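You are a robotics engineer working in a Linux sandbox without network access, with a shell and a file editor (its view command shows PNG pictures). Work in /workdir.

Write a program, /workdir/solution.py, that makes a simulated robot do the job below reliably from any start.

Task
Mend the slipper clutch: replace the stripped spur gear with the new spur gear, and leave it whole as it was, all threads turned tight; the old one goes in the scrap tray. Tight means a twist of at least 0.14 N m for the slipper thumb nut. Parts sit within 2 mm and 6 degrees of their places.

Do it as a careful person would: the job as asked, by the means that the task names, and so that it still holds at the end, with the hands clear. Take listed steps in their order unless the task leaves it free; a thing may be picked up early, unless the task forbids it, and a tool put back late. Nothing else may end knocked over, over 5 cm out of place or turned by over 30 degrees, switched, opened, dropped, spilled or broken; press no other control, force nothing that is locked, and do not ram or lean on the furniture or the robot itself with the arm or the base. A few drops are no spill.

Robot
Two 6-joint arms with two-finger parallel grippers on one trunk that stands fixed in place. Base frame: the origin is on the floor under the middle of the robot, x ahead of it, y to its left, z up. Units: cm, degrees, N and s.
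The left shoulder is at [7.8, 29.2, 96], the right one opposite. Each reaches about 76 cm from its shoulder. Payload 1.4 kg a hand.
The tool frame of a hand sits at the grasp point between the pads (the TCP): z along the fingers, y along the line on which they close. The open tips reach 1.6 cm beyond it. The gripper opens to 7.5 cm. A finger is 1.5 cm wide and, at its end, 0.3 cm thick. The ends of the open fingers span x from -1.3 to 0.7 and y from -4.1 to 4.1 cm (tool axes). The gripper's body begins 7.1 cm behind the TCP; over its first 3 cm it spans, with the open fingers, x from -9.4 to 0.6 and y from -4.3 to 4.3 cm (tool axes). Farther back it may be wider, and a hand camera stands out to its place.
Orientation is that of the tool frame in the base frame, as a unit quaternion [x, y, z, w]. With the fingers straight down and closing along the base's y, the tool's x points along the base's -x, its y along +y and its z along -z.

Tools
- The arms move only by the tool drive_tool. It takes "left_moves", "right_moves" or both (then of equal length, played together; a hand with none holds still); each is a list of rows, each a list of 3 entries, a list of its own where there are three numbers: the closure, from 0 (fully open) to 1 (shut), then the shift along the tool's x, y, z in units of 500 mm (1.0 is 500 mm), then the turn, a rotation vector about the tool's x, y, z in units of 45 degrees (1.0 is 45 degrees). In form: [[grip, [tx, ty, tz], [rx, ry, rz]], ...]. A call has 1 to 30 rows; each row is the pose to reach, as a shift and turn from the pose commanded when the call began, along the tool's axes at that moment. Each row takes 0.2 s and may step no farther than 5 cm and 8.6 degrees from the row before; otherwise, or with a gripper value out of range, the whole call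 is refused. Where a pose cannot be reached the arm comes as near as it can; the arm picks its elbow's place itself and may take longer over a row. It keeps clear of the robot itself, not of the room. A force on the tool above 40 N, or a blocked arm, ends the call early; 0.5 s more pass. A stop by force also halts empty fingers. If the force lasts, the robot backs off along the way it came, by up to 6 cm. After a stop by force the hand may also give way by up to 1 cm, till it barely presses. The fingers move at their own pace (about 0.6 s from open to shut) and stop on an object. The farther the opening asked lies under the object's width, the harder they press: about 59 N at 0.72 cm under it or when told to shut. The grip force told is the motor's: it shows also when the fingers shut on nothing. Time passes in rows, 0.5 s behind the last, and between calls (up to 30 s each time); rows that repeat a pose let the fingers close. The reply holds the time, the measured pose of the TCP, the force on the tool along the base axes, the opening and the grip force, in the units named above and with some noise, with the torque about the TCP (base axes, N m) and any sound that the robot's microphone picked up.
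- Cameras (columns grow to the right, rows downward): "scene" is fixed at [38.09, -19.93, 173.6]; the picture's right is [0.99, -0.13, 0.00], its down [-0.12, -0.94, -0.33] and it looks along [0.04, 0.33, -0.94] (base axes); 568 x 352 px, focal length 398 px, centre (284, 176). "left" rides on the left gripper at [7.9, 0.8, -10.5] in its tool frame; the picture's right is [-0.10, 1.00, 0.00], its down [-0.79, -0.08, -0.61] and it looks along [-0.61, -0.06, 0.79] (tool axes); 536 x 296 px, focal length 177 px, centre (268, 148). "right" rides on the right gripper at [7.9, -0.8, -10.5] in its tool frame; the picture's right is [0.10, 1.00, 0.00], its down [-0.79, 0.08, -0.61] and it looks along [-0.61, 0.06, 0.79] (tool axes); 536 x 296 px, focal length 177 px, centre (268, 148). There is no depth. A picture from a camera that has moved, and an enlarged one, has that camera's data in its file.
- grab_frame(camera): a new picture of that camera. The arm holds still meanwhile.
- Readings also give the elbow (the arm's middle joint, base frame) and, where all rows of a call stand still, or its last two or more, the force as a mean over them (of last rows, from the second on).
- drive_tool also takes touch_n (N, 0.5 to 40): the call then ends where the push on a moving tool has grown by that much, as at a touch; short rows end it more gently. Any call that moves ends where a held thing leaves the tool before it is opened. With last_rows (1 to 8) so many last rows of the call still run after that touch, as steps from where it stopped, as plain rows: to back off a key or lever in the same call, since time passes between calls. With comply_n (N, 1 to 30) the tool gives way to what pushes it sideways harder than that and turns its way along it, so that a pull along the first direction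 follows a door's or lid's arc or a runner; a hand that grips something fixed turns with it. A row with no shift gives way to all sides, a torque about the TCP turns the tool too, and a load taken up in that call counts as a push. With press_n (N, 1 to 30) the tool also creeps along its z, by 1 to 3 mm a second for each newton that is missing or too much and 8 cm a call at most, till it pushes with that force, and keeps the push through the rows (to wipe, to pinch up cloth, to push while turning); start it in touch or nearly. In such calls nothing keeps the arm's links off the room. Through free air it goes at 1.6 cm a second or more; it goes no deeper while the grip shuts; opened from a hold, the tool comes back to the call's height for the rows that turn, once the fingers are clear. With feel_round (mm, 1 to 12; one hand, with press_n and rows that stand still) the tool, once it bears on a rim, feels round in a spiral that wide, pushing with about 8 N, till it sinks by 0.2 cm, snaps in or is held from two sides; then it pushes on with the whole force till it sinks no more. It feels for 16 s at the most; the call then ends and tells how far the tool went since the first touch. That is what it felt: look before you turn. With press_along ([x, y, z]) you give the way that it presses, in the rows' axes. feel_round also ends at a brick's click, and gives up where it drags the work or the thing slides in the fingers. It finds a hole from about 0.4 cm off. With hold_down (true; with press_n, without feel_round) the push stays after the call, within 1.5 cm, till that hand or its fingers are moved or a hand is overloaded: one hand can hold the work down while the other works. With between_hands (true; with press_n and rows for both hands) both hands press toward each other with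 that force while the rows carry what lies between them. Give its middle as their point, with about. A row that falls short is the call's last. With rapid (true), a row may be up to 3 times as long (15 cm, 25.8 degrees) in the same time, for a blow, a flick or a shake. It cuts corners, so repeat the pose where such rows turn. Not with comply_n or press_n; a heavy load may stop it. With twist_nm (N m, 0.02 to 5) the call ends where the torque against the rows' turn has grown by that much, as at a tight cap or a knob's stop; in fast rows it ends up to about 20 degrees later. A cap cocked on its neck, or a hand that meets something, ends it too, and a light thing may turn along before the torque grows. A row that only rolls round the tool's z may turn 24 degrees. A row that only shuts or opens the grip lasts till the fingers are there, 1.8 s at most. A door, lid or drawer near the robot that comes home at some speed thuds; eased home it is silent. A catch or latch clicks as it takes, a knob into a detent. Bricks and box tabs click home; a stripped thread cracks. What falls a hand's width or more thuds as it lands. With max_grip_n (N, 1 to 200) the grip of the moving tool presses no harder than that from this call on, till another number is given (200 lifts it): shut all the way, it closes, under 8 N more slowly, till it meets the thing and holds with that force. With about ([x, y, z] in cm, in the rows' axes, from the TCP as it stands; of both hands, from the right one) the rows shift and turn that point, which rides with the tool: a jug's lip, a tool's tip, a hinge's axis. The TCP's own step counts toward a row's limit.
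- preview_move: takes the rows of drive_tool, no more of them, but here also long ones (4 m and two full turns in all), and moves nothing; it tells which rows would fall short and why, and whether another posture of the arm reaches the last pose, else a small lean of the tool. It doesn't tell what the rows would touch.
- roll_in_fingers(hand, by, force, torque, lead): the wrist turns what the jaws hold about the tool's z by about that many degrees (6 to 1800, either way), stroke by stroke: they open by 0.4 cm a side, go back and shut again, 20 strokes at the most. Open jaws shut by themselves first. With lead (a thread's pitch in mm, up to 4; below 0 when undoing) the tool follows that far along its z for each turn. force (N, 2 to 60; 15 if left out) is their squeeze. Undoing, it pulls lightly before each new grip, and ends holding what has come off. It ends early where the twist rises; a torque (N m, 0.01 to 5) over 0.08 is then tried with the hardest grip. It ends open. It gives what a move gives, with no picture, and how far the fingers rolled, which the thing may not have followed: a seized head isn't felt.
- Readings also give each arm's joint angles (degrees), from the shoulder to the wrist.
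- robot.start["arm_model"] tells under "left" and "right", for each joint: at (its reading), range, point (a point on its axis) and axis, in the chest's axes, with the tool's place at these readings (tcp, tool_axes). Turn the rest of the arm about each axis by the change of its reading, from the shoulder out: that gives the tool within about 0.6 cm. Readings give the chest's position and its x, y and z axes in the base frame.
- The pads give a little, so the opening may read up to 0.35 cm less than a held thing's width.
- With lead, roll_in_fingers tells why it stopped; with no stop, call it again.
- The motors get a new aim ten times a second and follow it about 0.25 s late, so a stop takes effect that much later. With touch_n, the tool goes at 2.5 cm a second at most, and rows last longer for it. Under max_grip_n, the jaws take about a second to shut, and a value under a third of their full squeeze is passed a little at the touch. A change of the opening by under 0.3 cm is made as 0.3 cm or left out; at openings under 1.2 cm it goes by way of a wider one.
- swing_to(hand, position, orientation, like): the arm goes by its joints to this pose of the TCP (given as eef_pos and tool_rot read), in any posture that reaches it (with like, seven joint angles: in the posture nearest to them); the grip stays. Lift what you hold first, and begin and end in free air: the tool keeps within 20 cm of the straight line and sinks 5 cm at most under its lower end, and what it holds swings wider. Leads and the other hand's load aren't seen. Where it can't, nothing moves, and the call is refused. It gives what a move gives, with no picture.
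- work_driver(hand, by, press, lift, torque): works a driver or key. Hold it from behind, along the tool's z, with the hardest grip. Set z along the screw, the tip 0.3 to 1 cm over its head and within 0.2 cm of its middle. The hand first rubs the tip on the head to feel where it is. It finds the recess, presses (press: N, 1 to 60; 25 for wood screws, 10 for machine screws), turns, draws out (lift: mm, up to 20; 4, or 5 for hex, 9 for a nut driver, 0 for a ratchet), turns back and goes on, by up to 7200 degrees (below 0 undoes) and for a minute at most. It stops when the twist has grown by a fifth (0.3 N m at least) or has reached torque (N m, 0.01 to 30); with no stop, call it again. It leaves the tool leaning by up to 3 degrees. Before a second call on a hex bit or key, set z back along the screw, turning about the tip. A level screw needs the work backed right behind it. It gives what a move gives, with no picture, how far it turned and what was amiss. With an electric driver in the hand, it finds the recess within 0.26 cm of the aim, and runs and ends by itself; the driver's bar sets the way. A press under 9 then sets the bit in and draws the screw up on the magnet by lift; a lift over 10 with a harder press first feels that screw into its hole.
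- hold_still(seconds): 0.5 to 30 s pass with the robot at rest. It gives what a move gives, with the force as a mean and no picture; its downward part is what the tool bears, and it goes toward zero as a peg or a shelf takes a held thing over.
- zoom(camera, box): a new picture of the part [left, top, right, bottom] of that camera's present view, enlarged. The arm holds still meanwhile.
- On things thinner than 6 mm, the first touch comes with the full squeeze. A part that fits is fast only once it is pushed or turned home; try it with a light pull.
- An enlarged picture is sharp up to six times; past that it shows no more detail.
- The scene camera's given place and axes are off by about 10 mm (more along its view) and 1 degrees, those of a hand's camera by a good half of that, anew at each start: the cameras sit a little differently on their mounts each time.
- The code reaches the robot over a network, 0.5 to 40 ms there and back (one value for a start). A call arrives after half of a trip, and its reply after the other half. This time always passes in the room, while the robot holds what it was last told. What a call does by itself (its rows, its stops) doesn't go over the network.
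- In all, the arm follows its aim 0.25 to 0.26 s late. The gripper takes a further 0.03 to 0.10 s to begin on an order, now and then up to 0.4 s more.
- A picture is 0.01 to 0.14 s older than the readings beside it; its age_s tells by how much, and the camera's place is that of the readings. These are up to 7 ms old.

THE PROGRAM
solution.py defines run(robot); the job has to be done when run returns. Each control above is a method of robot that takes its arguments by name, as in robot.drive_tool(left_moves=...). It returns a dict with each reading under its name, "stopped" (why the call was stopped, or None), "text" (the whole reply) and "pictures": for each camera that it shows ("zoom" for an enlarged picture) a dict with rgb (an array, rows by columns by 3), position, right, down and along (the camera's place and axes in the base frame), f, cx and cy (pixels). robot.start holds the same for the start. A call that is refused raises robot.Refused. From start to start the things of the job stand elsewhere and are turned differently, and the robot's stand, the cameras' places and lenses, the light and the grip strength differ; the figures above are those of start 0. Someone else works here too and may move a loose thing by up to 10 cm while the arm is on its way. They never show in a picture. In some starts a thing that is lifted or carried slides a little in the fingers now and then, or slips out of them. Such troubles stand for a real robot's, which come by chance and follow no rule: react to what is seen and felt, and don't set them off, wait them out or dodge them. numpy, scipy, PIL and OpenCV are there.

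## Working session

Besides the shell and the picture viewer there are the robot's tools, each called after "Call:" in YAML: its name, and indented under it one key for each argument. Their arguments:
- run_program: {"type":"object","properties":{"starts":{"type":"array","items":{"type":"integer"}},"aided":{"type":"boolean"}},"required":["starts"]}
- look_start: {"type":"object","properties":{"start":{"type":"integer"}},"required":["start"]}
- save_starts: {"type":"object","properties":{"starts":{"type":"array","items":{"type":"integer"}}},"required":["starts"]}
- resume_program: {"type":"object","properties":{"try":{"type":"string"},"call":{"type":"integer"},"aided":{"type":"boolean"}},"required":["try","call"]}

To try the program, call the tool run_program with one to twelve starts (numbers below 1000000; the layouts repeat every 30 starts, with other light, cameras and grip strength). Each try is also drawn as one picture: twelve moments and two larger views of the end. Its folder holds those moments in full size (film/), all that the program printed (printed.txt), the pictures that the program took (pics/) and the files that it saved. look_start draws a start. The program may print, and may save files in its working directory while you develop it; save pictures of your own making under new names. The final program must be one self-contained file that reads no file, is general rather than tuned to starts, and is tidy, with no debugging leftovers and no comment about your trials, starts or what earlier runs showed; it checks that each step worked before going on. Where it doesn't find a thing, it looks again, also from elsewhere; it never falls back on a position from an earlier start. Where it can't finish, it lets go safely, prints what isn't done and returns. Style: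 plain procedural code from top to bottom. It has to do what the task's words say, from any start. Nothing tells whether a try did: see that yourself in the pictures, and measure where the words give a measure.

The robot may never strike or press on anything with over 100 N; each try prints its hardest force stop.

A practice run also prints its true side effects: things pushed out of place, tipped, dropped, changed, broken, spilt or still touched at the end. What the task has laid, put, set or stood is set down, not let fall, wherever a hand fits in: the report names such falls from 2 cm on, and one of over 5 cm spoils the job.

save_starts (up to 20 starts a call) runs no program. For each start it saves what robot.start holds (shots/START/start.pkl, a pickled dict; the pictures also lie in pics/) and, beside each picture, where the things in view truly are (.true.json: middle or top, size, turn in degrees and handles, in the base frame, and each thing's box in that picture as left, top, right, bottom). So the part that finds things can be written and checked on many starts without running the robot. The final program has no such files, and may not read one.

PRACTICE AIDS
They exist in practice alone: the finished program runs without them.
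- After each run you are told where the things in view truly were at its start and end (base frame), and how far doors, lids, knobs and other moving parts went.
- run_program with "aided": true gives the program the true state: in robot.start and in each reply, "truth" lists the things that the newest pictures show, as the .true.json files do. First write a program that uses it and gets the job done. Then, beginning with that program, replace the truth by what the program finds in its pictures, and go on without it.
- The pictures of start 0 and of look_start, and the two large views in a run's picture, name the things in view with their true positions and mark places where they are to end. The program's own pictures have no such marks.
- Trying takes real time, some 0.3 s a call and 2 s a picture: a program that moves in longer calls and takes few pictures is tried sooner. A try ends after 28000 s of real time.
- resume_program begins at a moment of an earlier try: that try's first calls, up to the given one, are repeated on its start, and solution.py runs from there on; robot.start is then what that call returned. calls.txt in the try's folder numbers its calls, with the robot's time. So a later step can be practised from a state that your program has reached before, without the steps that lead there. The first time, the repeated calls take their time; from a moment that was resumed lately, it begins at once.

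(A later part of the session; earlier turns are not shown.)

Call:
run_program:
  starts: [358,359,360,361,362,363,364,365,366,367,368,369]
  aided: false

```text
start 358: the program ran to its end; ended at 692 s after 397 calls; force stops 0; side effects: none; picture: runs/056_start358/film.png
truly, at the start (base frame, cm): new spur gear middle [43.1, 3.9, 77.0], turned -17.0 degrees; outer slipper plate middle [52.1, 13.2, 84.5], turned -45.0 degrees; slipper thumb nut middle [52.1, 13.2, 86.9], turned -45.0 degrees; stripped spur gear middle [52.1, 13.2, 83.5], turned -45.0 degrees; scrap tray top [64.1, 4.0, 77.0], turned -45.0 degrees; transmission middle [50.4, 14.9, 81.9], turned -45.0 degrees; repair board middle [51.4, 12.5, 76.2], turned -45.0 degrees
truly, at the end (base frame, cm): inner slipper plate middle [52.1, 13.2, 82.7], turned -48.0 degrees; new spur gear middle [52.1, 13.2, 83.5], turned -51.0 degrees; outer slipper plate middle [52.1, 13.2, 84.5], turned -51.0 degrees; slipper spring middle [52.1, 13.2, 85.7], turned -47.0 degrees; slipper thumb nut middle [52.1, 13.2, 86.9], turned -63.0 degrees; stripped spur gear middle [63.7, 4.1, 77.4], turned -35.0 degrees; scrap tray top [64.1, 4.0, 77.0], turned -45.0 degrees; transmission middle [50.4, 15.0, 81.9], turned -45.0 degrees; repair board middle [51.4, 12.5, 76.2], turned -45.0 degrees
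The nut holds against a twist of 0.30 N m.

start 359: the program ran to its end; ended at 725 s after 409 calls; force stops 0; side effects: none; picture: runs/056_start359/film.png
truly, at the start (base frame, cm): new spur gear middle [51.2, -3.0, 77.0], turned -44.0 degrees; outer slipper plate middle [48.6, 16.8, 84.5], turned -45.0 degrees; slipper thumb nut middle [48.6, 16.8, 86.9], turned -45.0 degrees; stripped spur gear middle [48.6, 16.8, 83.5], turned -45.0 degrees; scrap tray top [60.6, 7.6, 77.0], turned -45.0 degrees; transmission middle [46.9, 18.5, 81.9], turned -45.0 degrees; repair board middle [47.9, 16.1, 76.2], turned -45.0 degrees; scrap tray middle [60.6, 7.6, 77.8], turned -45.0 degrees
truly, at the end (base frame, cm): new spur gear middle [48.6, 16.7, 83.5], turned -29.0 degrees; outer slipper plate middle [48.6, 16.7, 84.5], turned -49.0 degrees; slipper spring middle [48.6, 16.7, 85.7], turned -28.0 degrees; slipper thumb nut middle [48.6, 16.7, 86.9], turned -57.0 degrees; stripped spur gear middle [60.8, 7.5, 77.4], turned -31.0 degrees; scrap tray top [60.6, 7.5, 77.0], turned -45.0 degrees; transmission middle [46.9, 18.5, 81.9], turned -45.0 degrees; repair board middle [47.9, 16.0, 76.2], turned -45.0 degrees
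The nut holds against a twist of 0.28 N m.

start 360: the program ran to its end; ended at 716 s after 415 calls; force stops 0; side effects: none; picture: runs/056_start360/film.png
truly, at the start (base frame, cm): new spur gear middle [44.3, -4.8, 77.0], turned -91.0 degrees; outer slipper plate middle [45.0, 13.2, 84.5], turned -45.0 degrees; slipper thumb nut middle [45.0, 13.2, 86.9], turned -45.0 degrees; stripped spur gear middle [45.0, 13.2, 83.5], turned -45.0 degrees; scrap tray top [57.1, 4.0, 77.0], turned -45.0 degrees; transmission middle [43.3, 14.9, 81.9], turned -45.0 degrees; repair board middle [44.3, 12.5, 76.2], turned -45.0 degrees; scrap tray middle [57.1, 4.0, 77.8], turned -45.0 degrees; slipper leaflet middle [65.8, 34.5, 88.3], turned -56.0 degrees
truly, at the end (base frame, cm): new spur gear middle [45.1, 13.2, 83.5], turned -74.0 degrees; outer slipper plate middle [45.1, 13.2, 84.5], turned -85.0 degrees; slipper spring middle [45.1, 13.2, 85.7], turned -44.0 degrees; slipper thumb nut middle [45.1, 13.2, 86.9], turned -71.0 degrees; stripped spur gear middle [56.7, 4.0, 77.4], turned -25.0 degrees; scrap tray top [57.1, 4.0, 77.0], turned -45.0 degrees; transmission middle [43.4, 14.9, 81.9], turned -45.0 degrees; repair board middle [44.3, 12.5, 76.2], turned -45.0 degrees
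Setback: the plate is not where it was
The nut holds against a twist of 0.29 N m.

start 361: the program ran to its end; ended at 703 s after 401 calls; force stops 0; side effects: none; picture: runs/056_start361/film.png
truly, at the start (base frame, cm): new spur gear middle [52.2, -5.0, 77.0], turned 128.0 degrees; outer slipper plate middle [48.6, 9.7, 84.5], turned -45.0 degrees; slipper thumb nut middle [48.6, 9.7, 86.9], turned -45.0 degrees; stripped spur gear middle [48.6, 9.7, 83.5], turned -45.0 degrees; scrap tray top [60.6, 0.5, 77.0], turned -45.0 degrees; transmission middle [46.9, 11.4, 81.9], turned -45.0 degrees; repair board middle [47.9, 9.0, 76.2], turned -45.0 degrees; slipper leaflet middle [68.5, 27.7, 88.3], turned -54.0 degrees; scrap tray middle [60.6, 0.5, 77.8], turned -45.0 degrees
truly, at the end (base frame, cm): new spur gear middle [48.6, 9.7, 83.5], turned 75.0 degrees; outer slipper plate middle [48.6, 9.7, 84.5], turned -48.0 degrees; slipper spring middle [48.6, 9.6, 85.7], turned -51.0 degrees; slipper thumb nut middle [48.6, 9.7, 86.9], turned -54.0 degrees; stripped spur gear middle [60.5, 0.5, 77.4], turned -67.0 degrees; scrap tray top [60.6, 0.5, 77.0], turned -45.0 degrees; transmission middle [46.9, 11.4, 81.9], turned -45.0 degrees; repair board middle [47.9, 9.0, 76.2], turned -45.0 degrees; slipper leaflet middle [68.5, 27.7, 88.3], turned -54.0 degrees
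The nut holds against a twist of 0.28 N m.

start 362: the program ran to its end; ended at 708 s after 414 calls; force stops 0; side effects: none; picture: runs/056_start362/film.png
truly, at the start (base frame, cm): new spur gear middle [47.9, 12.0, 77.0], turned 145.0 degrees; outer slipper plate middle [52.1, 20.3, 84.5], turned -45.0 degrees; slipper thumb nut middle [52.1, 20.3, 86.9], turned -45.0 degrees; stripped spur gear middle [52.1, 20.3, 83.5], turned -45.0 degrees; scrap tray top [64.1, 11.1, 77.0], turned -45.0 degrees; transmission middle [50.4, 22.0, 81.9], turned -45.0 degrees; repair board middle [51.4, 19.6, 76.2], turned -45.0 degrees
truly, at the end (base frame, cm): new spur gear middle [52.1, 20.3, 83.5], turned 159.0 degrees; outer slipper plate middle [52.1, 20.3, 84.5], turned -48.0 degrees; slipper spring middle [52.1, 20.2, 85.7], turned -31.0 degrees; slipper thumb nut middle [52.1, 20.3, 86.9], turned -57.0 degrees; stripped spur gear middle [64.2, 11.0, 77.4], turned -43.0 degrees; scrap tray top [64.1, 11.1, 77.0], turned -45.0 degrees; transmission middle [50.4, 22.0, 81.9], turned -45.0 degrees; repair board middle [51.4, 19.6, 76.2], turned -45.0 degrees
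The nut holds against a twist of 0.28 N m.

start 363: the program ran to its end; ended at 698 s after 409 calls; force stops 0; side effects: none; picture: runs/056_start363/film.png
truly, at the start (base frame, cm): new spur gear middle [31.5, 10.0, 77.0], turned -51.0 degrees; outer slipper plate middle [41.5, 16.8, 84.5], turned -45.0 degrees; slipper thumb nut middle [41.5, 16.8, 86.9], turned -45.0 degrees; stripped spur gear middle [41.5, 16.8, 83.5], turned -45.0 degrees; scrap tray top [53.5, 7.6, 77.0], turned -45.0 degrees; transmission middle [39.8, 18.5, 81.9], turned -45.0 degrees; repair board middle [40.8, 16.1, 76.2], turned -45.0 degrees; slipper leaflet middle [62.9, 37.4, 88.3], turned -52.0 degrees; scrap tray middle [53.5, 7.6, 77.8], turned -45.0 degrees
truly, at the end (base frame, cm): new spur gear middle [41.6, 16.8, 83.5], turned -55.0 degrees; outer slipper plate middle [41.6, 16.8, 84.5], turned -59.0 degrees; slipper spring middle [41.5, 16.7, 85.7], turned -56.0 degrees; slipper thumb nut middle [41.5, 16.8, 86.9], turned -65.0 degrees; stripped spur gear middle [53.3, 7.5, 77.4], turned -15.0 degrees; scrap tray top [53.5, 7.6, 77.0], turned -45.0 degrees; transmission middle [39.8, 18.5, 81.9], turned -45.0 degrees; repair board middle [40.8, 16.1, 76.2], turned -45.0 degrees; slipper leaflet middle [62.9, 37.4, 88.3], turned -52.0 degrees; scrap tray middle [53.5, 7.6, 77.8], turned -45.0 degrees
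The nut holds against a twist of 0.29 N m.

start 364: the program ran to its end; ended at 753 s after 452 calls; force stops 0; side effects: none; picture: runs/056_start364/film.png
truly, at the start (base frame, cm): new spur gear middle [56.6, 21.8, 77.0], turned 108.0 degrees; outer slipper plate middle [48.6, 16.8, 84.5], turned -45.0 degrees; slipper thumb nut middle [48.6, 16.8, 86.9], turned -45.0 degrees; stripped spur gear middle [48.6, 16.8, 83.5], turned -45.0 degrees; scrap tray top [60.6, 7.6, 77.0], turned -45.0 degrees; transmission middle [46.9, 18.5, 81.9], turned -45.0 degrees; repair board middle [47.9, 16.1, 76.2], turned -45.0 degrees; slipper leaflet middle [68.9, 37.4, 88.3], turned -42.0 degrees; scrap tray middle [60.6, 7.6, 77.8], turned -45.0 degrees
truly, at the end (base frame, cm): new spur gear middle [48.6, 16.7, 83.5], turned 15.0 degrees; outer slipper plate middle [48.6, 16.7, 84.5], turned -54.0 degrees; slipper spring middle [48.7, 16.7, 85.7], turned -42.0 degrees; slipper thumb nut middle [48.6, 16.7, 86.9], turned -53.0 degrees; stripped spur gear middle [60.2, 7.4, 77.4], turned -22.0 degrees; scrap tray top [60.6, 7.5, 77.0], turned -45.0 degrees; transmission middle [46.9, 18.5, 81.9], turned -45.0 degrees; repair board middle [47.9, 16.0, 76.2], turned -45.0 degrees
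Setback: the spring is not where it was
The nut holds against a twist of 0.32 N m.

start 365: the program ran to its end; ended at 707 s after 406 calls; force stops 0; side effects: none; picture: runs/056_start365/film.png
truly, at the start (base frame, cm): new spur gear middle [46.8, 1.7, 77.0], turned 116.0 degrees; outer slipper plate middle [52.1, 13.2, 84.5], turned -45.0 degrees; slipper thumb nut middle [52.1, 13.2, 86.9], turned -45.0 degrees; stripped spur gear middle [52.1, 13.2, 83.5], turned -45.0 degrees; scrap tray top [64.1, 4.0, 77.0], turned -45.0 degrees; transmission middle [50.4, 14.9, 81.9], turned -45.0 degrees; repair board middle [51.4, 12.5, 76.2], turned -45.0 degrees; scrap tray middle [64.1, 4.0, 77.8], turned -45.0 degrees
truly, at the end (base frame, cm): new spur gear middle [52.1, 13.2, 83.5], turned 120.0 degrees; outer slipper plate middle [52.1, 13.2, 84.5], turned -48.0 degrees; slipper spring middle [52.2, 13.2, 85.7], turned -45.0 degrees; slipper thumb nut middle [52.1, 13.2, 86.9], turned -65.0 degrees; stripped spur gear middle [63.7, 3.9, 77.4], turned -5.0 degrees; scrap tray top [64.1, 4.0, 77.0], turned -45.0 degrees; transmission middle [50.4, 15.0, 81.9], turned -45.0 degrees; repair board middle [51.4, 12.5, 76.2], turned -45.0 degrees
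The nut holds against a twist of 0.28 N m.

start 366: the program ran to its end; ended at 743 s after 459 calls; force stops 0; side effects: none; picture: runs/056_start366/film.png
truly, at the start (base frame, cm): new spur gear middle [39.4, -6.9, 77.0], turned -72.0 degrees; outer slipper plate middle [45.0, 6.2, 84.5], turned -45.0 degrees; slipper thumb nut middle [45.0, 6.2, 86.9], turned -45.0 degrees; stripped spur gear middle [45.0, 6.2, 83.5], turned -45.0 degrees; scrap tray top [57.1, -3.0, 77.0], turned -45.0 degrees; transmission middle [43.3, 7.9, 81.9], turned -45.0 degrees; repair board middle [44.3, 5.4, 76.2], turned -45.0 degrees; scrap tray middle [57.1, -3.0, 77.8], turned -45.0 degrees; slipper leaflet middle [71.1, 22.4, 88.3], turned -50.0 degrees
truly, at the end (base frame, cm): new spur gear middle [45.1, 6.2, 83.5], turned -74.0 degrees; outer slipper plate middle [45.1, 6.2, 84.5], turned -47.0 degrees; slipper spring middle [45.1, 6.2, 85.7], turned -54.0 degrees; slipper thumb nut middle [45.1, 6.1, 86.9], turned -35.0 degrees; stripped spur gear middle [57.8, -3.1, 77.4], turned -15.0 degrees; scrap tray top [57.1, -3.0, 77.0], turned -45.0 degrees; transmission middle [43.4, 7.9, 81.9], turned -45.0 degrees; repair board middle [44.3, 5.4, 76.2], turned -45.0 degrees
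The nut holds against a twist of 0.30 N m.

start 367: the program ran to its end; ended at 706 s after 394 calls; force stops 0; side effects: none; picture: runs/056_start367/film.png
truly, at the start (base frame, cm): new spur gear middle [41.9, 14.2, 77.0], turned 113.0 degrees; outer slipper plate middle [52.1, 20.3, 84.5], turned -45.0 degrees; slipper thumb nut middle [52.1, 20.3, 86.9], turned -45.0 degrees; stripped spur gear middle [52.1, 20.3, 83.5], turned -45.0 degrees; scrap tray top [64.1, 11.1, 77.0], turned -45.0 degrees; transmission middle [50.4, 22.0, 81.9], turned -45.0 degrees; repair board middle [51.4, 19.6, 76.2], turned -45.0 degrees
truly, at the end (base frame, cm): new spur gear middle [52.2, 20.3, 83.5], turned 116.0 degrees; outer slipper plate middle [52.2, 20.3, 84.5], turned -52.0 degrees; slipper spring middle [52.2, 20.3, 85.7], turned -36.0 degrees; slipper thumb nut middle [52.2, 20.3, 86.9], turned -53.0 degrees; stripped spur gear middle [63.8, 11.1, 77.4], turned -15.0 degrees; scrap tray top [64.2, 11.1, 77.0], turned -45.0 degrees; transmission middle [50.5, 22.0, 81.9], turned -45.0 degrees; repair board middle [51.4, 19.6, 76.2], turned -45.0 degrees
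The nut holds against a twist of 0.28 N m.

start 368: the program ran to its end; ended at 738 s after 431 calls; force stops 0; side effects: none; picture: runs/056_start368/film.png
truly, at the start (base frame, cm): new spur gear middle [46.0, -0.7, 76.9], turned -140.0 degrees; outer slipper plate middle [52.1, 13.2, 84.5], turned -45.0 degrees; slipper thumb nut middle [52.1, 13.2, 86.9], turned -45.0 degrees; stripped spur gear middle [52.1, 13.2, 83.5], turned -45.0 degrees; scrap tray top [64.1, 4.0, 77.0], turned -45.0 degrees; transmission middle [50.4, 14.9, 81.9], turned -45.0 degrees; repair board middle [51.4, 12.5, 76.2], turned -45.0 degrees; scrap tray middle [64.1, 4.0, 77.8], turned -45.0 degrees
truly, at the end (base frame, cm): new spur gear middle [52.2, 13.2, 83.5], turned -70.0 degrees; outer slipper plate middle [52.2, 13.2, 84.5], turned -49.0 degrees; slipper spring middle [52.2, 13.2, 85.7], turned -56.0 degrees; slipper thumb nut middle [52.1, 13.2, 86.9], turned -59.0 degrees; stripped spur gear middle [63.7, 4.1, 77.4], turned -36.0 degrees; scrap tray top [64.1, 4.0, 77.0], turned -45.0 degrees; transmission middle [50.4, 14.9, 81.9], turned -45.0 degrees; repair board middle [51.4, 12.5, 76.2], turned -45.0 degrees
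The nut holds against a twist of 0.27 N m.

start 369: the program ran to its end; ended at 677 s after 386 calls; force stops 0; side effects: none; picture: runs/056_start369/film.png
truly, at the start (base frame, cm): new spur gear middle [42.1, 0.1, 77.0], turned -108.0 degrees; outer slipper plate middle [41.5, 16.8, 84.5], turned -45.0 degrees; slipper thumb nut middle [41.5, 16.8, 86.9], turned -45.0 degrees; stripped spur gear middle [41.5, 16.8, 83.5], turned -45.0 degrees; scrap tray top [53.5, 7.6, 77.0], turned -45.0 degrees; transmission middle [39.8, 18.5, 81.9], turned -45.0 degrees; repair board middle [40.8, 16.1, 76.2], turned -45.0 degrees; scrap tray middle [53.5, 7.6, 77.8], turned -45.0 degrees; slipper leaflet middle [60.6, 38.4, 88.3], turned -39.0 degrees
truly, at the end (base frame, cm): new spur gear middle [41.5, 16.7, 83.5], turned -84.0 degrees; outer slipper plate middle [41.5, 16.7, 84.5], turned -19.0 degrees; slipper spring middle [41.5, 16.7, 85.7], turned -39.0 degrees; slipper thumb nut middle [41.5, 16.7, 86.9], turned -49.0 degrees; stripped spur gear middle [53.0, 7.6, 77.4], turned -15.0 degrees; scrap tray top [53.6, 7.6, 77.0], turned -45.0 degrees; transmission middle [39.8, 18.5, 81.9], turned -45.0 degrees; repair board middle [40.8, 16.0, 76.2], turned -45.0 degrees; slipper leaflet middle [60.6, 38.4, 88.3], turned -39.0 degrees
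The nut holds against a twist of 0.27 N m.
```

View /workdir/runs/056_start364/film.png

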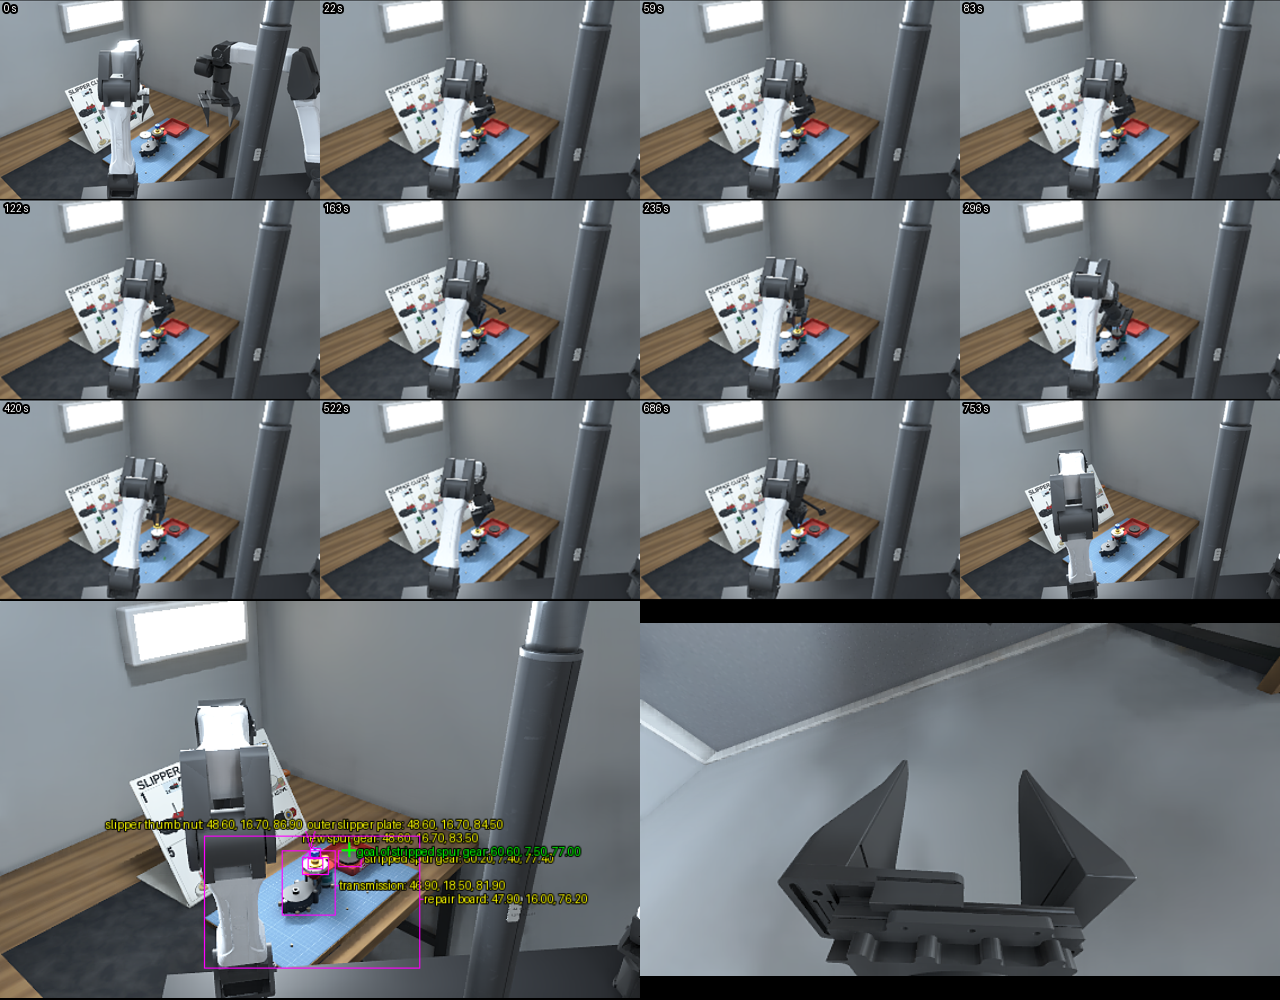

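```bash
cd /workdir && cmp solution.py solution_final_052.py && echo SAME; for d in runs/056_*; do echo "$d: $(tr '\n' '|' < $d/printed.txt)"; done
```

```text
SAME
runs/056_start358: The nut holds against a twist of 0.30 N m.|
runs/056_start359: The nut holds against a twist of 0.28 N m.|
runs/056_start360: Setback: the plate is not where it was|The nut holds against a twist of 0.29 N m.|
runs/056_start361: The nut holds against a twist of 0.28 N m.|
runs/056_start362: The nut holds against a twist of 0.28 N m.|
runs/056_start363: The nut holds against a twist of 0.29 N m.|
runs/056_start364: Setback: the spring is not where it was|The nut holds against a twist of 0.32 N m.|
runs/056_start365: The nut holds against a twist of 0.28 N m.|
runs/056_start366: The nut holds against a twist of 0.30 N m.|
runs/056_start367: The nut holds against a twist of 0.28 N m.|
runs/056_start368: The nut holds against a twist of 0.27 N m.|
runs/056_start369: The nut holds against a twist of 0.27 N m.|
```

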